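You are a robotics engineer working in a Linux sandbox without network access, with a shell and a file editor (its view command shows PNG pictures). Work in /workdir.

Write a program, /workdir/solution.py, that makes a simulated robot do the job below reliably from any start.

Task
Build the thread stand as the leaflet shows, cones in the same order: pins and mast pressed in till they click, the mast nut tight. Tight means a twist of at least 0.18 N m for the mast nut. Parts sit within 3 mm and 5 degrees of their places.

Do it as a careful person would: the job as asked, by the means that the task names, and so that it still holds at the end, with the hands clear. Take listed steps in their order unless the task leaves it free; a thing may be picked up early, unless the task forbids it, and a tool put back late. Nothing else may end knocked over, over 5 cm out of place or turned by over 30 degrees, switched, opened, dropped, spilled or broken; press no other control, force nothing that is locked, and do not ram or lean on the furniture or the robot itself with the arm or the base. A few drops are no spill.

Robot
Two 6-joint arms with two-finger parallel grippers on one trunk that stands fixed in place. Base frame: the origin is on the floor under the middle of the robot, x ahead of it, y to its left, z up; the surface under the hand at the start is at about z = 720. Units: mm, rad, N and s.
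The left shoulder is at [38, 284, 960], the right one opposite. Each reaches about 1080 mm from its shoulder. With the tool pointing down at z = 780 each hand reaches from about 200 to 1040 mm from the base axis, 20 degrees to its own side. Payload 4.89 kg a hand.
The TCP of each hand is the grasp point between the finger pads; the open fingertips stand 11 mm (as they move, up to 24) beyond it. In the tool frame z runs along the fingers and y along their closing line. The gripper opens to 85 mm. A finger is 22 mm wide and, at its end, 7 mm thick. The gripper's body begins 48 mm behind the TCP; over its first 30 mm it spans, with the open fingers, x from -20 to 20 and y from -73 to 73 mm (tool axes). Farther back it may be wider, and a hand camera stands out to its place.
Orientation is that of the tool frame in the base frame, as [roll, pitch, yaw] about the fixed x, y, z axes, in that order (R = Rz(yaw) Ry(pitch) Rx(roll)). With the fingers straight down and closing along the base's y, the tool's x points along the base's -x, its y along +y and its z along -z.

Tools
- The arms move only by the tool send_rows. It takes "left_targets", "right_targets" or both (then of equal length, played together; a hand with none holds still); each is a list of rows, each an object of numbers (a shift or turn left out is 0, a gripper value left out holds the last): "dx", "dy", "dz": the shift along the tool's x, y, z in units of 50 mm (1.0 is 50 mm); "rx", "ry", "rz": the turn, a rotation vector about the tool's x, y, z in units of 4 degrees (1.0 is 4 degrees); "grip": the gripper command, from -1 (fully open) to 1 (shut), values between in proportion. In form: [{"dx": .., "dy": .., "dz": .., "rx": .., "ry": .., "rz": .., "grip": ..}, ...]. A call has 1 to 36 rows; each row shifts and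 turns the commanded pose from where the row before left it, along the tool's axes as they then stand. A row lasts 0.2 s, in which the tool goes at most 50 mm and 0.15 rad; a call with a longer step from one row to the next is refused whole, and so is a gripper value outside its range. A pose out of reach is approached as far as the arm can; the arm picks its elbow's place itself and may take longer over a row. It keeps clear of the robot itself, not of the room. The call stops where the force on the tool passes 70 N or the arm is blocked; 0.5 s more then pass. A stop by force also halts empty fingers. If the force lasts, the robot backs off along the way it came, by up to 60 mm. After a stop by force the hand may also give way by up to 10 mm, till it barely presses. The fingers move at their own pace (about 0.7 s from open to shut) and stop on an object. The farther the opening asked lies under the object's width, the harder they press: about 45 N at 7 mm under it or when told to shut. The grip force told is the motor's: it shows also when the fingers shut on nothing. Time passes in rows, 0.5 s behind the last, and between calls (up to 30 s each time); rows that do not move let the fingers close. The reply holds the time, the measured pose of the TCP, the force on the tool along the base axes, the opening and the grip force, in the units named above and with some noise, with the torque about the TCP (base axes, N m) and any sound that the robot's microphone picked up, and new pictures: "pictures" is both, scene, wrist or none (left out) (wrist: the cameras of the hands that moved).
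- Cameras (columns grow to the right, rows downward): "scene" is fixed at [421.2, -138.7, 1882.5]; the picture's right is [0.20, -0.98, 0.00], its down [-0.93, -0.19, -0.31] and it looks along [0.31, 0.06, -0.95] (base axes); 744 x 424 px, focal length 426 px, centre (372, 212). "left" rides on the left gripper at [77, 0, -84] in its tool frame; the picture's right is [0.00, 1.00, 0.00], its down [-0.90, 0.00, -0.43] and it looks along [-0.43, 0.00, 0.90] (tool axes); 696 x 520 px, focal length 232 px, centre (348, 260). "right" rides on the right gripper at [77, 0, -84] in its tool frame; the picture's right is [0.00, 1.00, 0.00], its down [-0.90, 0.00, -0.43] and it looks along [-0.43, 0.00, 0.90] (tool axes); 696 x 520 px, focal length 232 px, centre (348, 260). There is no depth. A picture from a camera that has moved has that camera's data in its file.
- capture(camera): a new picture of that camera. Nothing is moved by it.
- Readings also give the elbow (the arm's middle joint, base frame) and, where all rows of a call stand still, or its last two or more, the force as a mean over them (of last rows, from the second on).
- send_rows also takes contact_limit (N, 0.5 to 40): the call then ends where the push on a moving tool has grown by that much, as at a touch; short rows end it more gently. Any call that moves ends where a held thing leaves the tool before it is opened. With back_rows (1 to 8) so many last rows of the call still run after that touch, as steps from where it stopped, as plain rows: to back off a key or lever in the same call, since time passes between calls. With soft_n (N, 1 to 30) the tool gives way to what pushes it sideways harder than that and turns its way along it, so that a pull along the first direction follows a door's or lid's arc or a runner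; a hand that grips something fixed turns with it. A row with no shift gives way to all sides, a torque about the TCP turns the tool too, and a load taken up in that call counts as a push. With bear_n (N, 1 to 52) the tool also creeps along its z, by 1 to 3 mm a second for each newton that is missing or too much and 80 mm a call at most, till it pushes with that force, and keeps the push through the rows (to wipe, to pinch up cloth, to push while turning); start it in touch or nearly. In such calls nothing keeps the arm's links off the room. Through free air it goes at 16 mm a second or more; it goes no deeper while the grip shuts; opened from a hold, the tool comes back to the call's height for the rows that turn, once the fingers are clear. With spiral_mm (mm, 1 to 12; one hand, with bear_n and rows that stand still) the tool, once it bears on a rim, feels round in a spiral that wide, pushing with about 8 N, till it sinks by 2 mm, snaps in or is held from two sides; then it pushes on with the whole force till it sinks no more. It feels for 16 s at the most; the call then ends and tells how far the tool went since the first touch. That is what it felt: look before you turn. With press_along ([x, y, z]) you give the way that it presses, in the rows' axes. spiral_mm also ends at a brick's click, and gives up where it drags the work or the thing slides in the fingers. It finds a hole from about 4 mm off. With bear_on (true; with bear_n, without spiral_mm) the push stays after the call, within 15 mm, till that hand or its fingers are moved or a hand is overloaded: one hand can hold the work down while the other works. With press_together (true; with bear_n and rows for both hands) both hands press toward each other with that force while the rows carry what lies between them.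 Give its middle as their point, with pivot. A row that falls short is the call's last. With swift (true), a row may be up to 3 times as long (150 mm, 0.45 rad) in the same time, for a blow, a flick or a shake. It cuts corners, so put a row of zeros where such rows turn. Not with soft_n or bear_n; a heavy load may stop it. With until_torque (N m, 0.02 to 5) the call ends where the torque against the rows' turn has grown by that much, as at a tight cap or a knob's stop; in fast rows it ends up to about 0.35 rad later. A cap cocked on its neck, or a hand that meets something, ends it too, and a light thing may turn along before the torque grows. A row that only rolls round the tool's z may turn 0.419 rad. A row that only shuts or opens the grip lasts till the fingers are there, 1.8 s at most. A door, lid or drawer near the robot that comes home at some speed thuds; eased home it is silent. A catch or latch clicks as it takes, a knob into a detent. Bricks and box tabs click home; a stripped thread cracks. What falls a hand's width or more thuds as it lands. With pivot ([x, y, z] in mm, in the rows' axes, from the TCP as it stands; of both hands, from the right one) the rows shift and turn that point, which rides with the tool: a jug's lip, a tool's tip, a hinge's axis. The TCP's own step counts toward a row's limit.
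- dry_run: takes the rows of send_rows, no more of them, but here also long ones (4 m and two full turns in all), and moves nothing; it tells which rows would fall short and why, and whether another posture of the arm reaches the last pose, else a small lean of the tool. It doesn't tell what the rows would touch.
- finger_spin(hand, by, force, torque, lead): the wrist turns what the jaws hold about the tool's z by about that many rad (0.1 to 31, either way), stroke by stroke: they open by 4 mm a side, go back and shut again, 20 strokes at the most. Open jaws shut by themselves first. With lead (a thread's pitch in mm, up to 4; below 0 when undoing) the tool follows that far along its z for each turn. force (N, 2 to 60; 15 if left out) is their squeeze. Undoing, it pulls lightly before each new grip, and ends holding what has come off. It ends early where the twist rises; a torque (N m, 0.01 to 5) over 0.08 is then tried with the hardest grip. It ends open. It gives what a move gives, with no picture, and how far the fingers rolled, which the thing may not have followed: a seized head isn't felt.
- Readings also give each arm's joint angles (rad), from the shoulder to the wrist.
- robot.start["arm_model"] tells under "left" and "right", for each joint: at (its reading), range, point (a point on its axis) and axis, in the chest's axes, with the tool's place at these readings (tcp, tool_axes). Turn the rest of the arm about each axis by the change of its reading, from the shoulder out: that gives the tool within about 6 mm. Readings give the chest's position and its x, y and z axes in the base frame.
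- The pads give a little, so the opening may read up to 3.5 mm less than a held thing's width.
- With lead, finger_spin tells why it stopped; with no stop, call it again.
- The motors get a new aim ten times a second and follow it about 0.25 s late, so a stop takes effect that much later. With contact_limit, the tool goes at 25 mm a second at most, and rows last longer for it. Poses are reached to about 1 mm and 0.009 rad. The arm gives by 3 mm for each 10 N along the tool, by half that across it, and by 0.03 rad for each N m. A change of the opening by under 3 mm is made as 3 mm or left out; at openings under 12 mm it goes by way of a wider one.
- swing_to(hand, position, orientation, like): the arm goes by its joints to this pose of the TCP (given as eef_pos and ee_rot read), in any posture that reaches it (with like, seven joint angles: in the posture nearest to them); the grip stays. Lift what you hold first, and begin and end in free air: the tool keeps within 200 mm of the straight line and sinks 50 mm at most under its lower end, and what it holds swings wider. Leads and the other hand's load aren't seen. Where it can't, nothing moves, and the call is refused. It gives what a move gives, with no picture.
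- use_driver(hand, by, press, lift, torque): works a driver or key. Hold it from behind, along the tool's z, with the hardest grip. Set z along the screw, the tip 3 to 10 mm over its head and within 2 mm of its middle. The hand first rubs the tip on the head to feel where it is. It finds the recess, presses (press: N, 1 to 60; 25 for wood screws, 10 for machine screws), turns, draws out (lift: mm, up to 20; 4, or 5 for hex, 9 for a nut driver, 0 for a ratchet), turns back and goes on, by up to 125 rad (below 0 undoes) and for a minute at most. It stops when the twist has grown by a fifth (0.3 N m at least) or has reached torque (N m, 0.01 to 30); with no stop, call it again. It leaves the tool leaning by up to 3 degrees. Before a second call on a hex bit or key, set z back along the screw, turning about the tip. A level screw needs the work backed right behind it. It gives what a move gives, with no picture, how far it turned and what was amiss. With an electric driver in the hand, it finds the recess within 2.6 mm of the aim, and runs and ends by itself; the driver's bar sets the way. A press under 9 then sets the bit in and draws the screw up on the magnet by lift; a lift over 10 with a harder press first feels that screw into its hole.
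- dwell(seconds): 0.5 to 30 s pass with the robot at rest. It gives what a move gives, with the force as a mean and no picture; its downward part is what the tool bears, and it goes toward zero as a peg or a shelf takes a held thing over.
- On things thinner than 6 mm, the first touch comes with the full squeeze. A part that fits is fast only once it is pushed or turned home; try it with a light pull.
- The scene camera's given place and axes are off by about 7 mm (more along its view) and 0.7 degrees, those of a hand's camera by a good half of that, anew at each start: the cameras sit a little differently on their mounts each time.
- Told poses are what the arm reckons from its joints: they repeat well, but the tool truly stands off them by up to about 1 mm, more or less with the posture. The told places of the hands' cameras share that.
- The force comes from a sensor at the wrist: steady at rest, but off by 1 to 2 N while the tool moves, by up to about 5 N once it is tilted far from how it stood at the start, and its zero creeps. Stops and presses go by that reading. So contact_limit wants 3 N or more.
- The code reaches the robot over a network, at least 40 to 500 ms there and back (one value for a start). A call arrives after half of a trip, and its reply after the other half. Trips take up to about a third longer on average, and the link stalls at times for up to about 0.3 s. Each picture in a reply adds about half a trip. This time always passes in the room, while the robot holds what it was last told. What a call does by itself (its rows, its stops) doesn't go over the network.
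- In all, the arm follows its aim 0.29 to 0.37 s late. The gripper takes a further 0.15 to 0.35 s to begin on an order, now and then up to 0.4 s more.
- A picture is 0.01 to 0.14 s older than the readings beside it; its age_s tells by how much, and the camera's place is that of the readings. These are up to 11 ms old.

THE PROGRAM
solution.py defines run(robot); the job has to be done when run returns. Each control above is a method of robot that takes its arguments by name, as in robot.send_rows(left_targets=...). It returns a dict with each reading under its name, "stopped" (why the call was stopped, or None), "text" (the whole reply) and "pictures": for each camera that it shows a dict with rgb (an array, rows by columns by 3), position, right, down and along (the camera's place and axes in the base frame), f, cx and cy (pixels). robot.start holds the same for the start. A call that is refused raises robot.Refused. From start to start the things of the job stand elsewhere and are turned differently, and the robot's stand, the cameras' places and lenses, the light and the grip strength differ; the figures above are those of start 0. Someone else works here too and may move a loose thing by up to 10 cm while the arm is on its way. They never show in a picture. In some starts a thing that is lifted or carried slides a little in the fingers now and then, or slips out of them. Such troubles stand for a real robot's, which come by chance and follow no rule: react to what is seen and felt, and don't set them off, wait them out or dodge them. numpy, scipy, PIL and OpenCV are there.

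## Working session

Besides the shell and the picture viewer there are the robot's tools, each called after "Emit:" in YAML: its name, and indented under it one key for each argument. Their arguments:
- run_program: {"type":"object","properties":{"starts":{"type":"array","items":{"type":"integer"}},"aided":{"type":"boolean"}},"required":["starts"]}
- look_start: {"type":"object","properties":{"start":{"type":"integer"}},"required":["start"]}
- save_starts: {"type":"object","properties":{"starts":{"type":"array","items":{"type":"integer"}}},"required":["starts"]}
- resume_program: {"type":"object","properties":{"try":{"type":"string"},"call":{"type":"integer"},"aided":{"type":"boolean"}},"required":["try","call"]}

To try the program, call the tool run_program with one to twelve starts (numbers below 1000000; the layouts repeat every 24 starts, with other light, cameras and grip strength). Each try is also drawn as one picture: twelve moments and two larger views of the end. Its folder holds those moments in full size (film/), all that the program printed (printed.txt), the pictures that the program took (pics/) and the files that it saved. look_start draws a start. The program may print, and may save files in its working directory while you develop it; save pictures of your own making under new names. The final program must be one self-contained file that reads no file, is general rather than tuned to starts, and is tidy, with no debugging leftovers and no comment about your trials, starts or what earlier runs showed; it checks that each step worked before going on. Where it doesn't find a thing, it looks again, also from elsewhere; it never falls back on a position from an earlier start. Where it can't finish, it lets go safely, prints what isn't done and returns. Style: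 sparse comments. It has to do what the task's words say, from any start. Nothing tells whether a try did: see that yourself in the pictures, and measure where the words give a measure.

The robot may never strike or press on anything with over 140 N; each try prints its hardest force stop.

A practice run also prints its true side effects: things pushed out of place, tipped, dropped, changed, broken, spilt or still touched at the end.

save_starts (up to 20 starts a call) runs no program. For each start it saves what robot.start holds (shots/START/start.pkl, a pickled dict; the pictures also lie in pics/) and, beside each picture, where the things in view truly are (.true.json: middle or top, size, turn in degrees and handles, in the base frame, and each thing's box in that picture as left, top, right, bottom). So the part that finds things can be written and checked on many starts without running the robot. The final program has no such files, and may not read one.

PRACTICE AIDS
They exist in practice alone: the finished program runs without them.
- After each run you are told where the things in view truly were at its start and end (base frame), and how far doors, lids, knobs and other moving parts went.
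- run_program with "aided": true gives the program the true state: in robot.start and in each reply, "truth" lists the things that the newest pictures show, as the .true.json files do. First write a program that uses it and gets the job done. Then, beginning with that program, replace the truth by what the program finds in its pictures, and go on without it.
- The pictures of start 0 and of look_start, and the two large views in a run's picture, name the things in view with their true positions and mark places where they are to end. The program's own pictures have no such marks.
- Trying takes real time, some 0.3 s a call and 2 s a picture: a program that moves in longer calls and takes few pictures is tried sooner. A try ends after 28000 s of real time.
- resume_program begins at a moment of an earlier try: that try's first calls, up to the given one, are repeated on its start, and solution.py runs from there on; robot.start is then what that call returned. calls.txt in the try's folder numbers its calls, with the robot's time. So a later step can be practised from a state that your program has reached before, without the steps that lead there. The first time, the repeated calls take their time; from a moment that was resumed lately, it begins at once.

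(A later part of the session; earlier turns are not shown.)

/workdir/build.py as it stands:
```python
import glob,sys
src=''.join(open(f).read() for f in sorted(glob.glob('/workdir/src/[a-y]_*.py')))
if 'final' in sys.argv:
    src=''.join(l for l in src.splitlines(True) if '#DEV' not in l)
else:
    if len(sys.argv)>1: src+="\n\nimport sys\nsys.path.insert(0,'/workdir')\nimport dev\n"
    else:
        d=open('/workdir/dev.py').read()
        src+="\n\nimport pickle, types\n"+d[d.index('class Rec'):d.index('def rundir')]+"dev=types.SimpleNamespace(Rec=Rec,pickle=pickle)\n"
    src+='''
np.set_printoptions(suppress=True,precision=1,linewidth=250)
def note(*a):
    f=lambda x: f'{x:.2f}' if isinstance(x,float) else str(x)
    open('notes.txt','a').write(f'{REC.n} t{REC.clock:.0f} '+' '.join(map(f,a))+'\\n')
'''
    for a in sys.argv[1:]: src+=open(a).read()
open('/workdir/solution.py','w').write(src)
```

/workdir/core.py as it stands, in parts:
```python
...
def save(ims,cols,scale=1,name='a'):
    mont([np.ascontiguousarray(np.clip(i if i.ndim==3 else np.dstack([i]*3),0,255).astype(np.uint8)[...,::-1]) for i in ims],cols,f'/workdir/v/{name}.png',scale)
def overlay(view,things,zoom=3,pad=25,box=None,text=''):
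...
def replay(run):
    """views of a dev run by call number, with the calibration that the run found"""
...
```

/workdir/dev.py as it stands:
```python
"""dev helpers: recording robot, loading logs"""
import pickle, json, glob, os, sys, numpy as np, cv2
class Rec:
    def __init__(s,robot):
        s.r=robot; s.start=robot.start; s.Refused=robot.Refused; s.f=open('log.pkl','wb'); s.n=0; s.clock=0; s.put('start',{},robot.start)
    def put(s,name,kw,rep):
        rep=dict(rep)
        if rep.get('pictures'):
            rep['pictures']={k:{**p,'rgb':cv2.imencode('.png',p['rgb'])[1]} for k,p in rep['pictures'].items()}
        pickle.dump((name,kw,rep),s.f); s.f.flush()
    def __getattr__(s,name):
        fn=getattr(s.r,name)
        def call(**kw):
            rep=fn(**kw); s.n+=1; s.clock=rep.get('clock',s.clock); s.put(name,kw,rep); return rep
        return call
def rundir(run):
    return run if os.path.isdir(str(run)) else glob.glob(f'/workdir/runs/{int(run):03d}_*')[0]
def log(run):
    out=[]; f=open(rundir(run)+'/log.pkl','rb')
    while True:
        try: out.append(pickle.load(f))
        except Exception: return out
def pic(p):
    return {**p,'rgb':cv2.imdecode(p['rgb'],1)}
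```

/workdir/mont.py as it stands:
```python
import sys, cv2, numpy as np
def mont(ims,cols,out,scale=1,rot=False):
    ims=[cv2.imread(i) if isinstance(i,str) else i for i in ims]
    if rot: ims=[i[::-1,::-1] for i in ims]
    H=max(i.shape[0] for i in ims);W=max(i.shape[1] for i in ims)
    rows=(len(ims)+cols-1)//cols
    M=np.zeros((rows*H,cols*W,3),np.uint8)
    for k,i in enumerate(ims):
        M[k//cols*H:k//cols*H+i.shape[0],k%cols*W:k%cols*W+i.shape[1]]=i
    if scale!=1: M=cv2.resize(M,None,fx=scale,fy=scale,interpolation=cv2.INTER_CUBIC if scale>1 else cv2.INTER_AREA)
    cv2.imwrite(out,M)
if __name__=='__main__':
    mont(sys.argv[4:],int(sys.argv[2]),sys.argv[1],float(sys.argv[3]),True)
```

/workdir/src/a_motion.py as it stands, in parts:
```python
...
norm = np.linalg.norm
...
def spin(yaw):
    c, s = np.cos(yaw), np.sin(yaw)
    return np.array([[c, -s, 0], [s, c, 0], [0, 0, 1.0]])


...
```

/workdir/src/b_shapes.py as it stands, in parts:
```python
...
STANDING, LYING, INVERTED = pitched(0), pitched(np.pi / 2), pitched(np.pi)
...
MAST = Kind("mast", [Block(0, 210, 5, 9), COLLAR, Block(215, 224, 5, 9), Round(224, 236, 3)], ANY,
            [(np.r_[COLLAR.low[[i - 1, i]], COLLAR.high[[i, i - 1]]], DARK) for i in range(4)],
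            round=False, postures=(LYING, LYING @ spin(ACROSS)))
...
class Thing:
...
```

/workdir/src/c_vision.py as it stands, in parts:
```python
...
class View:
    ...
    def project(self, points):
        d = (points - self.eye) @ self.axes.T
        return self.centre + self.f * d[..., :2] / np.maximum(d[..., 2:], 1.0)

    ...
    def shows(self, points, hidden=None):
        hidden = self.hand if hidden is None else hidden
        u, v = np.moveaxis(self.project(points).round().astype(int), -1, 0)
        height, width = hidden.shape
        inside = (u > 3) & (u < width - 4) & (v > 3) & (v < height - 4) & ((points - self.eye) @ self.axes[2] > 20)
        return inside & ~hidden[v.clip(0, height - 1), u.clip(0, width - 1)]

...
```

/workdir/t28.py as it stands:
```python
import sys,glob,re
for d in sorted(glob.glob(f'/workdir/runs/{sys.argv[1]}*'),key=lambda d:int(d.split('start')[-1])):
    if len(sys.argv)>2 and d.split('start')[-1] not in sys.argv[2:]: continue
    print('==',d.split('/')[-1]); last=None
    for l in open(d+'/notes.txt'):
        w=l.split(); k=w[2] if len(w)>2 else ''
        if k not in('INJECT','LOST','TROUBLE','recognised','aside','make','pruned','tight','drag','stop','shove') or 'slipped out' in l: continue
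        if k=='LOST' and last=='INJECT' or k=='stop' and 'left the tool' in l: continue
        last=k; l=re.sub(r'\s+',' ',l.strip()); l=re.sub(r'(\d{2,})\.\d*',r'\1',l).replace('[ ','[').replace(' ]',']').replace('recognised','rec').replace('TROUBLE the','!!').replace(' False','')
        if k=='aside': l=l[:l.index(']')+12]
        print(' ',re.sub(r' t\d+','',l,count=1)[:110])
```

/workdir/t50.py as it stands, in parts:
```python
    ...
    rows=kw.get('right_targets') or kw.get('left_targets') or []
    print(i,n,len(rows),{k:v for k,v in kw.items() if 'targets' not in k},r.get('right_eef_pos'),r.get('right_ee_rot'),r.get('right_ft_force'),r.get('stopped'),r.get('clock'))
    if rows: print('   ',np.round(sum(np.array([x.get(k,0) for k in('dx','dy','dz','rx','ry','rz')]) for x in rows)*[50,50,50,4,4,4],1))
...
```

Emit:
resume_program:
  try: "025_start135"
  call: 501

```text
start 135: the program ran to its end; ended at 1139 s after 121 calls; force stops 0; side effects: none; picture: runs/027_start135/film.png
truly, at the start (base frame, mm): felt pad middle [718.0, -285.0, 741.0], turned 8.0 degrees; cone holder middle [873.0, 482.0, 740.0], turned 52.0 degrees; brown thread cone middle [613.0, 280.0, 778.0], turned 49.0 degrees; felt pad middle [730.0, -374.0, 741.0], turned 8.0 degrees; cone holder middle [666.0, 177.0, 740.0], turned 18.0 degrees; blue thread cone middle [749.0, 236.0, 778.0], turned -30.0 degrees; felt pad middle [803.0, -274.0, 741.0], turned 8.0 degrees; cone holder middle [633.0, -118.0, 740.0], turned 174.0 degrees; yellow thread cone middle [848.0, 311.0, 778.0], turned -71.0 degrees; felt pad middle [815.0, -363.0, 741.0], turned 8.0 degrees; cone holder middle [1031.0, 92.0, 740.0], turned -56.0 degrees; white thread cone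 middle [943.0, 337.0, 778.0], turned -78.0 degrees; thread guide middle [710.0, -52.0, 743.0], turned -87.0 degrees; spool pin middle [913.0, -284.0, 771.0], turned 1.0 degrees; spool pin middle [914.0, -329.0, 771.0], turned 1.0 degrees; spool pin middle [915.0, -374.0, 771.0], turned 1.0 degrees
truly, at the end (base frame, mm): felt pad middle [797.0, 26.0, 741.0], turned 52.0 degrees; brown thread cone middle [798.0, 105.0, 803.0], turned 40.0 degrees; felt pad middle [797.0, -165.0, 741.0], turned 22.0 degrees; blue thread cone middle [798.0, 25.0, 803.0], turned -43.0 degrees; felt pad middle [797.0, 105.0, 741.0], turned 34.0 degrees; yellow thread cone middle [795.0, -86.0, 803.0], turned -98.0 degrees; felt pad middle [796.0, -85.0, 741.0], turned 66.0 degrees; white thread cone middle [797.0, -164.0, 803.0], turned -111.0 degrees; thread guide middle [710.0, -52.0, 743.0], turned -87.0 degrees; mast middle [797.0, -30.0, 857.0], turned -90.0 degrees; mast nut middle [802.0, -568.0, 728.0], turned 119.0 degrees
stopped 0
```

```bash
cd /workdir; cut -c1-300 runs/027_start135/notes.txt | head -40
```

```text
0 t0 guesses mast [(array([ 928., -469.,  843.]), 1.5), (array([829., -83., 750.]), 1.06), (array([828.,  24., 750.]), 0.98), (array([835.,  43., 754.]), 0.84), (array([ 831., -231.,  746.]), 0.64), (array([ 870., -134.,  742.]), 0.61)]
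11 t910 recognised mast [ 928.4 -468.8  843.5] [0.1, 0.02, 0.99] 0.61 1.50 True
11 t910 stock [('base', array([797., -30.])), ('nut', array([ 803., -568.])), ('guide', array([710., -52.])), ('mast', array([ 917., -471.]))] missing []
11 t910 ==== mast 1.41 1.60 right [ 923.1 -469.7  901.4    0.2    0.7] [786.3 -30.1 913.5  -0.    0.8]
15 t927 locate rack [-0.4  0.3  0. ] 0.18 0.71
17 t928 locate rack [-0.2 -0.1  0. ] 0.09 0.68
19 t932 reach mast right [ 922.8 -469.5  901.4    0.2    0.7] [-0.5  0.2 -0.6] False [-1.8 -0.8  1.1]
21 t935 grasp mast 18.10 42.90 [-2.7 -0.5  1.6]
22 t937 stop stopped in row 2 (right hand): the held thing left the tool; the commanded pose is now the [ 927.5 -468.1  958.8] [-2.1 -0.8  1.3]
23 t938 LOST mast [ 921.7 -468.7  783.7] 5.10 0.10 None
25 t942 TROUBLE the mast slipped out of the fingers
64 t1002 guesses mast [(array([ 932., -474.,  844.]), 1.03), (array([798., -30., 856.]), 0.05)]
75 t1045 recognised mast [ 937.3 -468.1  842.9] [0.15, 0.04, 0.99] 0.44 1.03 True
86 t1077 recognised mast [797.6 -30.  856.5] [0.0, 0.0, 1.0] 0.16 0.05 True
86 t1077 stock [('base', array([798., -30.])), ('nut', array([ 803., -568.])), ('guide', array([710., -52.])), ('mast', array([ 920., -472.]))] missing []
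86 t1077 ==== mast 1.32 1.60 right [ 934.9 -468.7  900.9    0.2    0.6] [786.4 -30.  913.5  -0.    0.8]
90 t1085 locate rack [-0.5 -0.   0. ] -0.38 0.81
92 t1088 locate rack [ 0.1 -0.   0. ] 0.44 0.77
94 t1092 reach mast right [ 934.5 -468.7  900.9    0.2    0.6] [ 0.8 -0.4 -0.8] False [-1.9 -0.3  1.1]
96 t1095 grasp mast 18.10 42.80 [-2.6  0.1  2.2]
99 t1104 locate base [0.  0.1 0. ] -0.37 0.57
99 t1104 under socket [-1.2 -0.4  0. ] 0.59
106 t1112 lower [-1.8 -0.3 15.2] [-2.7 -0.2 -0.5] False
107 t1115 push [785.2 -29.8 906.9] [-3.7  0.3  0.5] False
119 t1134 push [798.2 -29.8 999.3] [-0.1 -0.1  4.5] True
```

```bash
cd /workdir && python build.py && rm -rf old6 && cp -r src old6 && grep -c "import dev" solution.py
```

```text
0
```

Emit:
run_program:
  starts: [144,145,146,147,148,149,150,151,152,153,154,155]

```text
start 144: the program ran to its end; ended at 1093 s after 540 calls; force stops 0; side effects: none; picture: runs/028_start144/film.png
truly, at the start (base frame, mm): felt pad middle [677.0, -364.0, 741.0], turned 15.0 degrees; cone holder middle [655.0, 275.0, 740.0], turned -60.0 degrees; brown thread cone middle [821.0, 183.0, 778.0], turned -34.0 degrees; felt pad middle [701.0, -450.0, 741.0], turned 15.0 degrees; cone holder middle [605.0, -104.0, 740.0], turned 53.0 degrees; blue thread cone middle [769.0, 436.0, 778.0], turned -121.0 degrees; felt pad middle [760.0, -341.0, 741.0], turned 15.0 degrees; cone holder middle [1036.0, -1.0, 740.0], turned -32.0 degrees; yellow thread cone middle [1042.0, 328.0, 778.0], turned -151.0 degrees; felt pad middle [783.0, -428.0, 741.0], turned 15.0 degrees; cone holder middle [904.0, -104.0, 740.0], turned 177.0 degrees; white thread cone middle [1012.0, 174.0, 778.0], turned 77.0 degrees; thread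 guide middle [681.0, -98.0, 743.0], turned -94.0 degrees; spool pin middle [926.0, -250.0, 771.0], turned 2.0 degrees; spool pin middle [927.0, -295.0, 771.0], turned 2.0 degrees; spool pin middle [928.0, -340.0, 771.0], turned 2.0 degrees
truly, at the end (base frame, mm): felt pad middle [797.0, 55.0, 741.0], turned 41.0 degrees; brown thread cone middle [796.0, 55.0, 803.0], turned -43.0 degrees; felt pad middle [798.0, -215.0, 741.0], turned 33.0 degrees; blue thread cone middle [797.0, -25.0, 803.0], turned -153.0 degrees; felt pad middle [797.0, -24.0, 741.0], turned 71.0 degrees; yellow thread cone middle [796.0, -135.0, 803.0], turned 177.0 degrees; felt pad middle [797.0, -135.0, 741.0], turned 64.0 degrees; white thread cone middle [796.0, -214.0, 803.0], turned 48.0 degrees; thread guide middle [797.0, -80.0, 958.0], turned -91.0 degrees; mast middle [797.0, -80.0, 857.0], turned -90.0 degrees; mast nut middle [797.0, -80.0, 971.0], turned 165.0 degrees

start 145: the program ran to its end; ended at 1025 s after 464 calls; force stops 0; side effects: none; picture: runs/028_start145/film.png
truly, at the start (base frame, mm): felt pad middle [640.0, -314.0, 741.0], turned 3.0 degrees; cone holder middle [856.0, -80.0, 740.0], turned 82.0 degrees; brown thread cone middle [993.0, 23.0, 778.0], turned -106.0 degrees; felt pad middle [645.0, -404.0, 741.0], turned 3.0 degrees; cone holder middle [613.0, 263.0, 740.0], turned 14.0 degrees; blue thread cone middle [710.0, 228.0, 778.0], turned 104.0 degrees; felt pad middle [726.0, -310.0, 741.0], turned 3.0 degrees; cone holder middle [799.0, 166.0, 740.0], turned -150.0 degrees; yellow thread cone middle [861.0, 297.0, 778.0], turned 160.0 degrees; felt pad middle [730.0, -400.0, 741.0], turned 3.0 degrees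; cone holder middle [884.0, 68.0, 740.0], turned 70.0 degrees; white thread cone middle [1027.0, 200.0, 778.0], turned -14.0 degrees; thread guide middle [641.0, -64.0, 743.0], turned -82.0 degrees; spool pin middle [895.0, -278.0, 771.0], turned -6.0 degrees; spool pin middle [891.0, -322.0, 771.0], turned -6.0 degrees; spool pin middle [886.0, -367.0, 771.0], turned -6.0 degrees
truly, at the end (base frame, mm): felt pad middle [747.0, 56.0, 741.0], turned 30.0 degrees; brown thread cone middle [746.0, 55.0, 803.0], turned -111.0 degrees; felt pad middle [747.0, -24.0, 741.0], turned 57.0 degrees; blue thread cone middle [747.0, -25.0, 803.0], turned 87.0 degrees; felt pad middle [748.0, -134.0, 741.0], turned 53.0 degrees; yellow thread cone middle [747.0, -134.0, 803.0], turned 130.0 degrees; felt pad middle [747.0, -214.0, 741.0], turned 20.0 degrees; white thread cone middle [746.0, -214.0, 803.0], turned -44.0 degrees; thread guide middle [747.0, -80.0, 958.0], turned -90.0 degrees; mast middle [747.0, -80.0, 857.0], turned -91.0 degrees; mast nut middle [747.0, -80.0, 971.0], turned 2.0 degrees

start 146: the program ran to its end; ended at 1072 s after 466 calls; force stops 0; side effects: none; picture: runs/028_start146/film.png
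truly, at the start (base frame, mm): felt pad middle [706.0, -212.0, 741.0], turned 4.0 degrees; cone holder middle [627.0, 364.0, 740.0], turned -31.0 degrees; brown thread cone middle [1033.0, 125.0, 778.0], turned 158.0 degrees; felt pad middle [712.0, -301.0, 741.0], turned 4.0 degrees; cone holder middle [843.0, 317.0, 740.0], turned 119.0 degrees; blue thread cone middle [789.0, 478.0, 778.0], turned 82.0 degrees; felt pad middle [792.0, -206.0, 741.0], turned 4.0 degrees; cone holder middle [776.0, 348.0, 740.0], turned -7.0 degrees; yellow thread cone middle [1063.0, 410.0, 778.0], turned -124.0 degrees; felt pad middle [798.0, -295.0, 741.0], turned 4.0 degrees; cone holder middle [528.0, 389.0, 740.0], turned -154.0 degrees; white thread cone middle [992.0, 250.0, 778.0], turned 49.0 degrees; thread guide middle [703.0, 156.0, 743.0], turned -93.0 degrees; spool pin middle [935.0, -214.0, 771.0], turned -4.0 degrees; spool pin middle [931.0, -259.0, 771.0], turned -4.0 degrees; spool pin middle [928.0, -304.0, 771.0], turned -4.0 degrees
truly, at the end (base frame, mm): felt pad middle [798.0, 15.0, 741.0], turned 40.0 degrees; brown thread cone middle [797.0, 204.0, 803.0], turned 159.0 degrees; felt pad middle [798.0, -65.0, 741.0], turned 20.0 degrees; blue thread cone middle [797.0, 124.0, 803.0], turned 55.0 degrees; felt pad middle [797.0, 206.0, 741.0], turned 35.0 degrees; yellow thread cone middle [798.0, 15.0, 803.0], turned -140.0 degrees; felt pad middle [798.0, 125.0, 741.0], turned 56.0 degrees; white thread cone middle [797.0, -66.0, 803.0], turned 26.0 degrees; thread guide middle [797.0, 70.0, 958.0], turned -90.0 degrees; mast middle [797.0, 70.0, 857.0], turned -90.0 degrees; mast nut middle [797.0, 70.0, 971.0], turned -13.0 degrees

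start 147: the program ran to its end; ended at 1270 s after 583 calls; force stops 0; side effects: none; picture: runs/028_start147/film.png
truly, at the start (base frame, mm): felt pad middle [702.0, -354.0, 741.0], turned -14.0 degrees; cone holder middle [665.0, 258.0, 740.0], turned 109.0 degrees; brown thread cone middle [994.0, 20.0, 778.0], turned 61.0 degrees; felt pad middle [680.0, -441.0, 741.0], turned -14.0 degrees; cone holder middle [600.0, -52.0, 740.0], turned 123.0 degrees; blue thread cone middle [753.0, 454.0, 778.0], turned 43.0 degrees; felt pad middle [786.0, -375.0, 741.0], turned -14.0 degrees; cone holder middle [838.0, 156.0, 740.0], turned 165.0 degrees; yellow thread cone middle [910.0, 376.0, 778.0], turned 128.0 degrees; felt pad middle [763.0, -462.0, 741.0], turned -14.0 degrees; cone holder middle [780.0, 281.0, 740.0], turned -152.0 degrees; white thread cone middle [986.0, 268.0, 778.0], turned 168.0 degrees; thread guide middle [699.0, -54.0, 743.0], turned -90.0 degrees; spool pin middle [938.0, -285.0, 771.0], turned -3.0 degrees; spool pin middle [935.0, -330.0, 771.0], turned -3.0 degrees; spool pin middle [933.0, -375.0, 771.0], turned -3.0 degrees
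truly, at the end (base frame, mm): felt pad middle [797.0, -215.0, 741.0], turned -6.0 degrees; brown thread cone middle [796.0, 56.0, 803.0], turned 58.0 degrees; felt pad middle [798.0, 55.0, 741.0], turned 20.0 degrees; blue thread cone middle [796.0, -25.0, 803.0], turned 41.0 degrees; felt pad middle [797.0, -134.0, 741.0], turned 38.0 degrees; yellow thread cone middle [797.0, -135.0, 803.0], turned 94.0 degrees; felt pad middle [798.0, -24.0, 741.0], turned 53.0 degrees; white thread cone middle [797.0, -214.0, 803.0], turned 88.0 degrees; thread guide middle [797.0, -80.0, 958.0], turned -90.0 degrees; mast middle [797.0, -80.0, 857.0], turned -90.0 degrees; mast nut middle [797.0, -80.0, 971.0], turned -104.0 degrees

start 148: the program ran to its end; ended at 1199 s after 515 calls; force stops 0; side effects: none; picture: runs/028_start148/film.png
truly, at the start (base frame, mm): felt pad middle [738.0, -220.0, 741.0], turned -4.0 degrees; cone holder middle [789.0, 347.0, 740.0], turned -59.0 degrees; brown thread cone middle [743.0, 459.0, 778.0], turned -106.0 degrees; felt pad middle [733.0, -309.0, 741.0], turned -4.0 degrees; cone holder middle [871.0, 251.0, 740.0], turned -103.0 degrees; blue thread cone middle [957.0, 204.0, 778.0], turned 114.0 degrees; felt pad middle [824.0, -225.0, 741.0], turned -4.0 degrees; cone holder middle [945.0, 123.0, 740.0], turned 173.0 degrees; yellow thread cone middle [978.0, 449.0, 778.0], turned -18.0 degrees; felt pad middle [818.0, -315.0, 741.0], turned -4.0 degrees; cone holder middle [1064.0, 284.0, 740.0], turned -149.0 degrees; white thread cone middle [849.0, 511.0, 778.0], turned 92.0 degrees; thread guide middle [661.0, -13.0, 743.0], turned -82.0 degrees; spool pin middle [941.0, -247.0, 771.0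], turned -8.0 degrees; spool pin middle [935.0, -292.0, 771.0], turned -8.0 degrees; spool pin middle [929.0, -336.0, 771.0], turned -8.0 degrees
truly, at the end (base frame, mm): felt pad middle [797.0, -34.0, 741.0], turned -59.0 degrees; brown thread cone middle [796.0, 154.0, 803.0], turned -93.0 degrees; felt pad middle [797.0, -114.0, 741.0], turned 10.0 degrees; cone holder middle [797.0, 74.0, 765.0], turned -180.0 degrees; blue thread cone middle [797.0, 75.0, 803.0], turned 115.0 degrees; felt pad middle [797.0, 155.0, 741.0], turned 31.0 degrees; yellow thread cone middle [797.0, -35.0, 803.0], turned -39.0 degrees; felt pad middle [797.0, 75.0, 741.0], turned 46.0 degrees; white thread cone middle [798.0, -115.0, 803.0], turned 37.0 degrees; thread guide middle [797.0, 20.0, 958.0], turned -90.0 degrees; mast middle [797.0, 20.0, 857.0], turned -90.0 degrees; mast nut middle [797.0, 20.0, 971.0], turned -136.0 degrees

start 149: the program ran to its end; ended at 1155 s after 535 calls; force stops 0; side effects: none; picture: runs/028_start149/film.png
truly, at the start (base frame, mm): felt pad middle [704.0, -211.0, 741.0], turned -9.0 degrees; cone holder middle [960.0, 284.0, 740.0], turned -46.0 degrees; brown thread cone middle [985.0, 165.0, 778.0], turned 154.0 degrees; felt pad middle [690.0, -300.0, 741.0], turned -9.0 degrees; cone holder middle [889.0, 282.0, 740.0], turned 173.0 degrees; blue thread cone middle [894.0, 173.0, 778.0], turned -170.0 degrees; felt pad middle [789.0, -224.0, 741.0], turned -9.0 degrees; cone holder middle [929.0, 64.0, 740.0], turned -136.0 degrees; yellow thread cone middle [804.0, 442.0, 778.0], turned -49.0 degrees; felt pad middle [775.0, -313.0, 741.0], turned -9.0 degrees; cone holder middle [556.0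, 223.0, 740.0], turned -120.0 degrees; white thread cone middle [688.0, 278.0, 778.0], turned -173.0 degrees; thread guide middle [677.0, -6.0, 743.0], turned -78.0 degrees; spool pin middle [918.0, -259.0, 771.0], turned 2.0 degrees; spool pin middle [919.0, -304.0, 771.0], turned 2.0 degrees; spool pin middle [921.0, -349.0, 771.0], turned 2.0 degrees
truly, at the end (base frame, mm): felt pad middle [797.0, 154.0, 741.0], turned 14.0 degrees; brown thread cone middle [796.0, 154.0, 803.0], turned 161.0 degrees; felt pad middle [797.0, -115.0, 741.0], turned 2.0 degrees; blue thread cone middle [797.0, 75.0, 803.0], turned -178.0 degrees; felt pad middle [797.0, 76.0, 741.0], turned 33.0 degrees; yellow thread cone middle [796.0, -34.0, 803.0], turned -40.0 degrees; felt pad middle [797.0, -35.0, 741.0], turned 45.0 degrees; white thread cone middle [797.0, -115.0, 803.0], turned 151.0 degrees; thread guide middle [797.0, 20.0, 958.0], turned -90.0 degrees; mast middle [797.0, 20.0, 857.0], turned -90.0 degrees; mast nut middle [797.0, 20.0, 971.0], turned 67.0 degrees

start 150: the program ran to its end; ended at 3244 s after 1416 calls; force stops 0; side effects: none; picture: runs/028_start150/film.png
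truly, at the start (base frame, mm): felt pad middle [676.0, -348.0, 741.0], turned 23.0 degrees; cone holder middle [511.0, 306.0, 740.0], turned -24.0 degrees; brown thread cone middle [785.0, 311.0, 778.0], turned 68.0 degrees; felt pad middle [711.0, -431.0, 741.0], turned 23.0 degrees; cone holder middle [703.0, 412.0, 740.0], turned -28.0 degrees; blue thread cone middle [644.0, 226.0, 778.0], turned -58.0 degrees; felt pad middle [756.0, -315.0, 741.0], turned 23.0 degrees; cone holder middle [734.0, 209.0, 740.0], turned -100.0 degrees; yellow thread cone middle [1000.0, 485.0, 778.0], turned 167.0 degrees; felt pad middle [791.0, -398.0, 741.0], turned 23.0 degrees; cone holder middle [871.0, 169.0, 740.0], turned -88.0 degrees; white thread cone middle [939.0, 60.0, 778.0], turned 163.0 degrees; thread guide middle [615.0, -61.0, 743.0], turned -107.0 degrees; spool pin middle [898.0, -269.0, 771.0], turned -3.0 degrees; spool pin middle [896.0, -314.0, 771.0], turned -3.0 degrees; spool pin middle [893.0, -359.0, 771.0], turned -3.0 degrees
truly, at the end (base frame, mm): felt pad middle [747.0, 25.0, 741.0], turned 73.0 degrees; brown thread cone middle [748.0, 107.0, 803.0], turned -20.0 degrees; felt pad middle [747.0, 105.0, 741.0], turned 136.0 degrees; blue thread cone middle [747.0, 24.0, 803.0], turned -69.0 degrees; felt pad middle [747.0, -85.0, 741.0], turned 77.0 degrees; yellow thread cone middle [747.0, -83.0, 803.0], turned 127.0 degrees; felt pad middle [748.0, -166.0, 741.0], turned 132.0 degrees; white thread cone middle [747.0, -165.0, 803.0], turned 145.0 degrees; thread guide middle [615.0, -61.0, 743.0], turned -107.0 degrees; mast middle [829.0, -208.0, 731.0], turned -171.0 degrees; mast nut middle [803.0, -520.0, 728.0], turned 15.0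 degrees
Not finished: the mast is out of reach. Still to mount: mast, guide, nut.

start 151: the program crashed; ended at 1020 s after 523 calls; force stops 0; side effects: none; picture: runs/028_start151/film.png
truly, at the start (base frame, mm): felt pad middle [614.0, -177.0, 741.0], turned -9.0 degrees; cone holder middle [603.0, 281.0, 740.0], turned -7.0 degrees; brown thread cone middle [1004.0, 247.0, 778.0], turned -166.0 degrees; felt pad middle [601.0, -266.0, 741.0], turned -9.0 degrees; cone holder middle [682.0, 477.0, 740.0], turned -138.0 degrees; blue thread cone middle [655.0, 357.0, 778.0], turned -100.0 degrees; felt pad middle [699.0, -190.0, 741.0], turned -9.0 degrees; cone holder middle [947.0, 63.0, 740.0], turned -107.0 degrees; yellow thread cone middle [806.0, 568.0, 778.0], turned 147.0 degrees; felt pad middle [686.0, -279.0, 741.0], turned -9.0 degrees; cone holder middle [892.0, 175.0, 740.0], turned -110.0 degrees; white thread cone middle [782.0, 350.0, 778.0], turned -35.0 degrees; thread guide middle [614.0, 69.0, 743.0], turned -93.0 degrees; spool pin middle [895.0, -129.0, 771.0], turned -6.0 degrees; spool pin middle [890.0, -174.0, 771.0], turned -6.0 degrees; spool pin middle [885.0, -218.0, 771.0], turned -6.0 degrees
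truly, at the end (base frame, mm): felt pad middle [747.0, 204.0, 741.0], turned 20.0 degrees; brown thread cone middle [746.0, 205.0, 803.0], turned -161.0 degrees; felt pad middle [747.0, 16.0, 741.0], turned 29.0 degrees; blue thread cone middle [747.0, 124.0, 803.0], turned -117.0 degrees; felt pad middle [747.0, 125.0, 741.0], turned 36.0 degrees; yellow thread cone middle [747.0, 15.0, 803.0], turned 106.0 degrees; felt pad middle [748.0, -65.0, 741.0], turned 4.0 degrees; white thread cone middle [747.0, -65.0, 803.0], turned -64.0 degrees; thread guide middle [747.0, 70.0, 958.0], turned -91.0 degrees; mast middle [747.0, 70.0, 857.0], turned -90.0 degrees; mast nut middle [458.0, -177.0, 734.0], turned -88.0 degrees; pad board middle [650.0, -228.0, 731.0], turned -99.0 degrees; guide rest middle [614.0, 69.0, 729.0], turned -93.0 degrees; stand base middle [747.0, 70.0, 742.0], turned -90.0 degrees
Traceback (most recent call last):
  File "solution.py", line 2025, in run
    trouble = job.build()
  File "solution.py", line 2001, in build
    self.step()
    ~~~~~~~~~^^
  File "solution.py", line 1990, in step
    self.review()
    ~~~~~~~~~~~^^
  File "solution.py", line 1637, in review
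    bench, views = self.bench, self.survey()
                               ~~~~~~~~~~~^^
  File "solution.py", line 1553, in survey
    return [view for arm in self.arms for view in self.sweep(arm, stations)]
                                                  ~~~~~~~~~~^^^^^^^^^^^^^^^
  File "solution.py", line 1550, in sweep
    return [self.look_from(arm, self.station(arm, pose)) for pose in stations]
            ~~~~~~~~~~~~~~^^^^^^^^^^^^^^^^^^^^^^^^^^^^^^
  File "solution.py", line 1437, in look_from
    self.go(arm, q)
    ~~~~~~~^^^^^^^^
  File "solution.py", line 1428, in go
    self.move(arm, *self.travel(arm, goal, width))
                    ~~~~~~~~~~~^^^^^^^^^^^^^^^^^^
  File "solution.py", line 1420, in travel
    self.park(*[other for other in self.arms if other is not arm])
    ~~~~~~~~~^^^^^^^^^^^^^^^^^^^^^^^^^^^^^^^^^^^^^^^^^^^^^^^^^^^^^
  File "solution.py", line 1409, in park
    self.cross(arm, across + down, gap)
    ~~~~~~~~~~^^^^^^^^^^^^^^^^^^^^^^^^^
  File "solution.py", line 1413, in cross
    if gap < 3: note("tight route", gap, arm.q, corners[-1])  #DEV
                                                ~~~~~~~^^^^
IndexError: list index out of range

start 152: the program ran to its end; ended at 1053 s after 472 calls; force stops 0; side effects: none; picture: runs/028_start152/film.png
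truly, at the start (base frame, mm): felt pad middle [707.0, -333.0, 741.0], turned -1.0 degrees; cone holder middle [1020.0, 115.0, 740.0], turned 177.0 degrees; brown thread cone middle [888.0, -34.0, 778.0], turned 145.0 degrees; felt pad middle [706.0, -423.0, 741.0], turned -1.0 degrees; cone holder middle [846.0, 71.0, 740.0], turned -180.0 degrees; blue thread cone middle [766.0, 163.0, 778.0], turned 10.0 degrees; felt pad middle [793.0, -334.0, 741.0], turned -1.0 degrees; cone holder middle [912.0, 166.0, 740.0], turned -44.0 degrees; yellow thread cone middle [835.0, 422.0, 778.0], turned -92.0 degrees; felt pad middle [792.0, -424.0, 741.0], turned -1.0 degrees; cone holder middle [729.0, 318.0, 740.0], turned 159.0 degrees; white thread cone middle [838.0, 259.0, 778.0], turned 26.0 degrees; thread guide middle [632.0, -93.0, 743.0], turned -74.0 degrees; spool pin middle [880.0, -266.0, 771.0], turned -1.0 degrees; spool pin middle [879.0, -311.0, 771.0], turned -1.0 degrees; spool pin middle [879.0, -356.0, 771.0], turned -1.0 degrees
truly, at the end (base frame, mm): felt pad middle [746.0, 55.0, 741.0], turned 28.0 degrees; brown thread cone middle [748.0, 55.0, 803.0], turned 155.0 degrees; felt pad middle [747.0, -215.0, 741.0], turned 18.0 degrees; blue thread cone middle [747.0, -24.0, 803.0], turned -3.0 degrees; felt pad middle [746.0, -135.0, 741.0], turned 53.0 degrees; yellow thread cone middle [746.0, -134.0, 803.0], turned -131.0 degrees; felt pad middle [747.0, -24.0, 741.0], turned 68.0 degrees; white thread cone middle [747.0, -215.0, 803.0], turned -5.0 degrees; thread guide middle [747.0, -80.0, 958.0], turned -90.0 degrees; mast middle [747.0, -80.0, 857.0], turned -90.0 degrees; mast nut middle [747.0, -80.0, 971.0], turned 129.0 degrees

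start 153: the program ran to its end; ended at 1096 s after 488 calls; force stops 0; side effects: none; picture: runs/028_start153/film.png
truly, at the start (base frame, mm): felt pad middle [600.0, -201.0, 741.0], turned -13.0 degrees; cone holder middle [528.0, 339.0, 740.0], turned 90.0 degrees; brown thread cone middle [971.0, 130.0, 778.0], turned -28.0 degrees; felt pad middle [579.0, -289.0, 741.0], turned -13.0 degrees; cone holder middle [850.0, 478.0, 740.0], turned -135.0 degrees; blue thread cone middle [855.0, 178.0, 778.0], turned 86.0 degrees; felt pad middle [684.0, -221.0, 741.0], turned -13.0 degrees; cone holder middle [1046.0, 477.0, 740.0], turned -2.0 degrees; yellow thread cone middle [1069.0, 164.0, 778.0], turned -153.0 degrees; felt pad middle [663.0, -309.0, 741.0], turned -13.0 degrees; cone holder middle [920.0, 330.0, 740.0], turned -176.0 degrees; white thread cone middle [774.0, 359.0, 778.0], turned -36.0 degrees; thread guide middle [605.0, 40.0, 743.0], turned -87.0 degrees; spool pin middle [870.0, -196.0, 771.0], turned 3.0 degrees; spool pin middle [872.0, -241.0, 771.0], turned 3.0 degrees; spool pin middle [874.0, -286.0, 771.0], turned 3.0 degrees
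truly, at the end (base frame, mm): felt pad middle [747.0, 205.0, 741.0], turned 17.0 degrees; brown thread cone middle [747.0, 206.0, 803.0], turned -28.0 degrees; felt pad middle [748.0, 15.0, 741.0], turned 30.0 degrees; blue thread cone middle [747.0, 125.0, 803.0], turned 80.0 degrees; felt pad middle [748.0, -64.0, 741.0], turned -2.0 degrees; yellow thread cone middle [746.0, 16.0, 803.0], turned -157.0 degrees; felt pad middle [747.0, 125.0, 741.0], turned 38.0 degrees; white thread cone middle [747.0, -65.0, 803.0], turned -66.0 degrees; thread guide middle [747.0, 70.0, 958.0], turned -90.0 degrees; mast middle [747.0, 70.0, 857.0], turned -89.0 degrees; mast nut middle [747.0, 70.0, 971.0], turned -87.0 degrees

start 154: the program ran to its end; ended at 1316 s after 572 calls; force stops 0; side effects: none; picture: runs/028_start154/film.png
truly, at the start (base frame, mm): felt pad middle [660.0, -360.0, 741.0], turned 9.0 degrees; cone holder middle [858.0, 30.0, 740.0], turned 23.0 degrees; brown thread cone middle [917.0, 218.0, 778.0], turned -127.0 degrees; felt pad middle [674.0, -449.0, 741.0], turned 9.0 degrees; cone holder middle [722.0, 193.0, 740.0], turned 124.0 degrees; blue thread cone middle [879.0, -127.0, 778.0], turned -92.0 degrees; felt pad middle [745.0, -347.0, 741.0], turned 9.0 degrees; cone holder middle [950.0, 42.0, 740.0], turned -73.0 degrees; yellow thread cone middle [843.0, 411.0, 778.0], turned -58.0 degrees; felt pad middle [759.0, -436.0, 741.0], turned 9.0 degrees; cone holder middle [617.0, 252.0, 740.0], turned -142.0 degrees; white thread cone middle [731.0, 312.0, 778.0], turned -167.0 degrees; thread guide middle [617.0, -49.0, 743.0], turned -73.0 degrees; spool pin middle [898.0, -254.0, 771.0], turned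 -3.0 degrees; spool pin middle [895.0, -298.0, 771.0], turned -3.0 degrees; spool pin middle [893.0, -343.0, 771.0], turned -3.0 degrees
truly, at the end (base frame, mm): felt pad middle [747.0, -25.0, 741.0], turned 57.0 degrees; brown thread cone middle [748.0, 54.0, 803.0], turned -154.0 degrees; felt pad middle [747.0, -215.0, 741.0], turned 27.0 degrees; blue thread cone middle [747.0, -26.0, 803.0], turned -82.0 degrees; felt pad middle [747.0, 54.0, 741.0], turned 38.0 degrees; yellow thread cone middle [746.0, -136.0, 803.0], turned -96.0 degrees; felt pad middle [747.0, -135.0, 741.0], turned 66.0 degrees; white thread cone middle [747.0, -216.0, 803.0], turned 160.0 degrees; thread guide middle [747.0, -80.0, 958.0], turned -90.0 degrees; mast middle [747.0, -80.0, 857.0], turned -90.0 degrees; mast nut middle [747.0, -80.0, 971.0], turned -24.0 degrees

start 155: the program ran to its end; ended at 1070 s after 457 calls; force stops 0; side effects: none; picture: runs/028_start155/film.png
truly, at the start (base frame, mm): felt pad middle [692.0, -339.0, 741.0], turned 29.0 degrees; cone holder middle [659.0, 107.0, 740.0], turned -177.0 degrees; brown thread cone middle [1074.0, 331.0, 778.0], turned 43.0 degrees; felt pad middle [735.0, -418.0, 741.0], turned 29.0 degrees; cone holder middle [584.0, 149.0, 740.0], turned 87.0 degrees; blue thread cone middle [828.0, 304.0, 778.0], turned 126.0 degrees; felt pad middle [767.0, -298.0, 741.0], turned 29.0 degrees; cone holder middle [771.0, 389.0, 740.0], turned 86.0 degrees; yellow thread cone middle [1019.0, 478.0, 778.0], turned 148.0 degrees; felt pad middle [810.0, -377.0, 741.0], turned 29.0 degrees; cone holder middle [683.0, 217.0, 740.0], turned 124.0 degrees; white thread cone middle [953.0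, 155.0, 778.0], turned 114.0 degrees; thread guide middle [664.0, -87.0, 743.0], turned -72.0 degrees; spool pin middle [922.0, -228.0, 771.0], turned 6.0 degrees; spool pin middle [926.0, -272.0, 771.0], turned 6.0 degrees; spool pin middle [931.0, -317.0, 771.0], turned 6.0 degrees
truly, at the end (base frame, mm): felt pad middle [797.0, -165.0, 741.0], turned 40.0 degrees; brown thread cone middle [796.0, 104.0, 803.0], turned 25.0 degrees; felt pad middle [797.0, 26.0, 741.0], turned 87.0 degrees; blue thread cone middle [796.0, 25.0, 803.0], turned 107.0 degrees; felt pad middle [797.0, -84.0, 741.0], turned 80.0 degrees; yellow thread cone middle [796.0, -84.0, 803.0], turned 122.0 degrees; felt pad middle [797.0, 105.0, 741.0], turned 61.0 degrees; white thread cone middle [797.0, -165.0, 803.0], turned 93.0 degrees; thread guide middle [797.0, -30.0, 958.0], turned 90.0 degrees; mast middle [797.0, -30.0, 857.0], turned -90.0 degrees; mast nut middle [797.0, -30.0, 971.0], turned 121.0 degrees
```

```bash
cd /workdir; (OMP_NUM_THREADS=1 nohup python rp.py 028_start150 old6 > rp1.log 2>&1 &); (OMP_NUM_THREADS=1 nohup python rp.py 028_start151 old6 > rp2.log 2>&1 &); python t28.py 028 144 145 146 147 148 149 152 153 154 155 | cut -c1-190 | head -70
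```

```text
== 028_start144
  137 LOST pin [930 -385 770] 0.00 36 None
  189 rec pin [930 -385 771] [0.0, 0.0, 1.0] 0.54 1.99 True
== 028_start145
== 028_start146
  68 aside nut [566 40 720] 0.01 right
== 028_start147
  313 !! fingers did not close on the blue cone
  363 rec blue cone [717 361 777] [0.0, 0.0, 1.0] 0.88 2.29
  416 LOST white cone [947 168 763] 16 0.00 None
  468 rec white cone [961 229 778] [-0.0, -0.0, 1.0] 0.73 1.84
== 028_start148
  177 !! right arm was stopped: stopped in row 16 (right hand): the held thing left the tool; the commanded pose
  234 LOST holder [804 247 773] 10 0.10 None
  286 rec holder [808 295 739] [0.0, 0.0, 1.0] 0.84 2.43
== 028_start149
  338 !! fingers did not close on the yellow cone
  388 rec yellow cone [816 359 778] [-0.0, -0.0, 1.0] 0.83 2.23
== 028_start152
== 028_start153
  68 aside nut [475 -90 720] 0.01 left 
== 028_start154
  233 LOST holder [666 123 760] 10 0.00 None
  285 rec holder [651 175 739] [0.0, 0.0, 1.0] 0.87 2.48
  498 !! fingers did not close on the nut
  546 rec nut [670 -200 727] [0.0, 0.0, 1.0] 0.86 2.38
== 028_start155
```

```bash
cd /workdir && grep -n "==== nut" runs/028_start151/notes.txt | head -1; awk '/==== nut/{f=1} f' runs/028_start151/notes.txt | cut -c1-300; echo; awk '/==== mast/{f=1} f' runs/028_start150/notes.txt | grep -v "locate\|stock" | cut -c1-230 | head -60
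```

```text
155:440 t838 ==== nut 0.00 0.24 right [ 801.  -404.3  746.9   -0.2    0. ] [746.8  69.7 990.4   0.4   0. ]
440 t838 ==== nut 0.00 0.24 right [ 801.  -404.3  746.9   -0.2    0. ] [746.8  69.7 990.4   0.4   0. ]
444 t850 locate nut [-0.9  0.1  0. ] 0.00 0.83
446 t853 locate nut [0.  0.1 0. ] 0.00 0.96
448 t858 reach nut right [ 800.2 -404.1  746.9   -0.2    0. ] [-0.9  0.2  0.3] False [-0.3 -0.5  0.2]
450 t860 grasp nut 27.60 43.80 [-0.3 -0.7  0.2]
452 t864 stop stopped in row 5 (right hand): the held thing left the tool; the commanded pose is now the [ 790.2 -320.3  791.7] [-0.7 -0.7  0.1]
453 t866 LOST nut [ 791.  -320.5  764.4] 15.20 0.00 None
455 t870 TROUBLE the nut slipped out of the fingers
495 t936 guesses nut [(array([ 785., -431.,  728.]), 2.5), (array([ 876., -300.,  774.]), 0.49), (array([747.,  69., 971.]), 0.14)]
505 t971 recognised nut [ 784.  -430.5  726.8] [0.02, -0.0, -1.0] 0.80 2.50 False
505 t971 stock [('base', array([747.,  69.])), ('nut', array([ 784., -430.]))] missing []
505 t971 ==== nut inf inf None None None
505 t971 aside nut [ 465.  -170.   733.5] 67.28 right [ 775.2 -428.5  748.5   -0.2    0.7] [ 479.3 -170.   744.8   -0.    -0.9]
509 t985 locate nut [ 1.3 -0.4  0. ] 0.00 0.87
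511 t987 locate nut [ 0.3 -0.1  0. ] 0.00 0.86
513 t992 reach nut right [ 776.8 -429.   748.5   -0.2    0.7] [-0.1 -0.  -0. ] False [ 0.9 -0.2  0.7]
515 t995 grasp nut 27.60 43.80 [ 1.  -0.4  0.9]
518 t1004 lower [ 0.  -0.6  1.4] [-2.2  3.1  1.2] False
520 t1006 ==== nut inf inf None None None
520 t1006 aside nut [ 447.4 -250.   719.9] 3.25 right [ 438.2 -170.   746.4   -0.     0.7] [ 459.3 -250.1  746.8   -0.    -0.9]
523 t1020 locate nut [-0.3  0.4  0. ] -13.99 0.27
523 t1020 TROUBLE the nut is not where it was

724 t1375 ==== mast 1.58 1.60 right [ 878.9 -453.5  900.9   -0.     0.8] [737.1 -30.1 913.4  -0.    0.8]
733 t1393 reach mast right [ 877.4 -453.8  900.9   -0.1    0.8] [-0.3  0.3 -0.2] False [ 1.1 -1.3 -1.2]
735 t1396 grasp mast 18.20 48.80 [ 1.  -1.1 -1.3]
737 t1402 stop stopped in row 17 (right hand): the held thing left the tool; the commanded pose is now th [ 829.7 -194.2  939.8] [ 0.8 -1.  -1.3]
738 t1404 LOST mast [ 840.9 -194.1  765. ] 4.30 0.10 None
740 t1407 TROUBLE the mast slipped out of the fingers
780 t1477 guesses mast [(array([ 829., -207.,  731.]), 1.83), (array([ 909., -448.,  842.]), 0.96), (array([ 820., -166.,  742.]), 0.76), (array([ 806., -201.,  727.]), 0.71), (array([ 773., -181.,  750.]), 0.71), (array([ 778., -
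790 t1528 recognised mast [ 828.1 -207.8  730.9] [0.99, 0.17, 0.02] 0.67 1.83 False
790 t1528 ==== mast inf inf None None None
790 t1528 shove mast inf None None None
790 t1528 TROUBLE the mast is out of reach
828 t1606 guesses mast [(array([ 829., -207.,  731.]), 1.7), (array([ 879., -201.,  731.]), 1.31), (array([ 769., -210.,  731.]), 0.63), (array([ 908., -449.,  842.]), 0.46), (array([747., -30., 856.]), 0.11)]
838 t1657 recognised mast [ 828.2 -207.8  730.9] [0.99, 0.17, 0.02] 0.66 1.70 False
838 t1657 ==== mast inf inf None None None
838 t1657 shove mast inf None None None
838 t1657 TROUBLE the mast is out of reach
876 t1734 guesses mast [(array([ 838., -207.,  738.]), 1.73), (array([ 880., -201.,  734.]), 1.46), (array([ 619., -214.,  727.]), 0.58), (array([ 896., -454.,  844.]), 0.52), (array([747., -29., 856.]), 0.14)]
886 t1788 recognised mast [ 828.2 -207.8  730.9] [0.99, 0.17, 0.02] 0.64 1.73 False
886 t1788 ==== mast inf inf None None None
886 t1788 shove mast inf None None None
886 t1788 TROUBLE the mast is out of reach
924 t1870 guesses mast [(array([ 830., -208.,  731.]), 1.88), (array([ 880., -201.,  731.]), 1.3), (array([ 769., -217.,  727.]), 0.97), (array([ 684., -217.,  731.]), 0.59), (array([ 888., -454.,  844.]), 0.49), (array([748., -29
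934 t1922 recognised mast [ 828.3 -207.8  730.9] [0.99, 0.17, 0.02] 0.68 1.88 False
934 t1922 ==== mast inf inf None None None
934 t1922 shove mast inf None None None
934 t1922 TROUBLE the mast is out of reach
972 t2001 guesses mast [(array([ 830., -208.,  731.]), 1.74), (array([ 880., -200.,  731.]), 1.37), (array([ 805., -212.,  731.]), 1.31), (array([ 764., -211.,  731.]), 0.63), (array([ 903., -463.,  843.]), 0.49), (array([748., -2
982 t2054 recognised mast [ 828.1 -207.6  730.9] [0.99, 0.17, 0.02] 0.67 1.74 False
982 t2054 ==== mast inf inf None None None
982 t2054 shove mast inf None None None
982 t2054 TROUBLE the mast is out of reach
1020 t2129 guesses mast [(array([ 829., -208.,  731.]), 1.76), (array([ 874., -201.,  736.]), 1.42), (array([ 804., -212.,  731.]), 1.27), (array([ 745., -213.,  731.]), 0.65), (array([ 891., -454.,  844.]), 0.47), (array([747., -
1030 t2181 recognised mast [ 828.  -207.7  730.9] [0.99, 0.17, 0.02] 0.65 1.76 False
1030 t2181 ==== mast inf inf None None None
1030 t2181 shove mast inf None None None
1030 t2181 TROUBLE the mast is out of reach
1068 t2265 guesses mast [(array([ 830., -208.,  731.]), 1.95), (array([ 873., -202.,  735.]), 1.45), (array([ 788., -214.,  731.]), 1.07), (array([ 680., -209.,  731.]), 0.68), (array([ 903., -463.,  843.]), 0.6), (array([747., -2
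1078 t2317 recognised mast [ 828.2 -207.7  730.9] [0.99, 0.17, 0.02] 0.66 1.95 False
1078 t2317 ==== mast inf inf None None None
1078 t2317 shove mast inf None None None
1078 t2317 TROUBLE the mast is out of reach
1116 t2394 guesses mast [(array([ 830., -208.,  731.]), 1.86), (array([ 879., -201.,  736.]), 1.47), (array([ 805., -211.,  731.]), 1.24), (array([ 616., -216.,  727.]), 0.67), (array([ 888., -454.,  844.]), 0.49), (array([747., -
1126 t2446 recognised mast [ 828.2 -207.6  730.9] [0.99, 0.17, 0.02] 0.65 1.86 False
1126 t2446 ==== mast inf inf None None None
1126 t2446 shove mast inf None None None
1126 t2446 TROUBLE the mast is out of reach
1164 t2527 guesses mast [(array([ 830., -209.,  733.]), 1.75), (array([ 879., -201.,  731.]), 1.27), (array([ 683., -217.,  731.]), 0.6), (array([ 896., -450.,  844.]), 0.53), (array([747., -29., 856.]), 0.2)]
1174 t2578 recognised mast [ 828.1 -207.9  730.9] [0.99, 0.17, 0.02] 0.70 1.75 False
1174 t2578 ==== mast inf inf None None None
1174 t2578 shove mast inf None None None
1174 t2578 TROUBLE the mast is out of reach
1212 t2653 guesses mast [(array([ 830., -209.,  732.]), 1.85), (array([ 809., -213.,  732.]), 1.32), (array([ 880., -201.,  731.]), 1.26), (array([ 706., -211.,  731.]), 0.62), (array([ 898., -451.,  843.]), 0.53), (array([747., -
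1222 t2704 recognised mast [ 828.  -207.8  730.9] [0.99, 0.17, 0.02] 0.68 1.85 False
1222 t2704 ==== mast inf inf None None None
1222 t2704 shove mast inf None None None
1222 t2704 TROUBLE the mast is out of reach
1260 t2776 guesses mast [(array([ 830., -208.,  731.]), 1.96), (array([ 891., -199.,  735.]), 1.24), (array([ 779., -216.,  731.]), 1.08), (array([ 694., -217.,  731.]), 0.55), (array([ 888., -454.,  844.]), 0.48), (array([748., -
1270 t2827 recognised mast [ 828.1 -207.7  730.9] [0.99, 0.17, 0.02] 0.66 1.96 False
1270 t2827 ==== mast inf inf None None None
1270 t2827 shove mast inf None None None
```

```bash
cd /workdir && sleep 200; cat rp1.log rp2.log; cat > t53.py <<'E'
from core import *
L,view,z=replay('028_start150')
ids=[i for i in range(741,791) if L[i][0]=='capture']
t=Thing(MAST,np.zeros(3),spin(0.17)@LYING); t.p+=np.array([828,-208,731])-t.middle
vs=sorted([(i,view(i)) for i in ids],key=lambda v:norm(v[1].eye-t.middle)+1e3*(not v[1].shows(t.middle)))[:4]
ims=[overlay(v,[],480,box=(*v.project(t.middle),220),text=str(i)) for i,v in vs[:3]]
L,view,z=replay('028_start151')
ids=[i for i in range(496,524) if L[i][0]=='capture']
for i,p in zip((ids[0],ids[-2],ids[-1]),((784,-430,727),(776,-429,727),(465,-170,733))):
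    v=view(i); ims.append(overlay(v,[],480,box=(*v.project(np.array(p,float)),90),text=str(i)))
save(ims,3)
for i in range(515,524): r=L[i][2]; print(i,L[i][0],r.get('right_eef_pos'),r.get('right_ee_rot'),r.get('right_joint angles'),r.get('stopped'))
E
OMP_NUM_THREADS=1 python t53.py
```

```text
028_start151 ended IndexError('list index out of range') 523 524
028_start151 1 cases
515 dwell [776.6, -429.0, 748.6] [3.14, 0.712, 2.918] [-0.195, 0.88, 0.0, 1.887, 3.478, 1.587, 0.021] None
516 send_rows [776.8, -429.1, 769.0] [3.14, 0.712, 2.918] [-0.195, 0.833, 0.0, 1.897, 3.442, 1.587, 0.021] None
517 send_rows [479.4, -170.4, 767.1] [3.137, -0.878, -3.136] [0.185, 0.759, 0.0, 1.573, 1.461, 1.429, 0.115] None
518 send_rows [479.4, -170.6, 743.7] [3.138, -0.88, -3.136] [0.185, 0.798, 0.0, 1.576, 1.503, 1.429, 0.115] stopped in row 3 (right hand): the force on the tool changed by as much as was asked; the commanded pose now lies on the row's line, as far along as the tool got
519 send_rows [479.5, -170.6, 743.7] [3.138, -0.88, -3.136] [0.185, 0.798, 0.0, 1.576, 1.503, 1.429, 0.115] None
520 send_rows [495.5, -170.2, 757.9] [-3.136, -0.88, 3.138] [0.182, 0.803, 0.0, 1.517, 1.447, 1.435, 0.119] None
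521 send_rows [436.9, -169.3, 892.9] [-3.138, 0.703, 3.141] [0.438, 0.178, 0.0, 2.566, 3.396, 1.852, 0.344] None
522 send_rows [437.1, -169.1, 893.1] [-3.138, 0.702, 3.141] [0.438, 0.176, 0.0, 2.564, 3.393, 1.852, 0.344] None
523 capture None None None None
```

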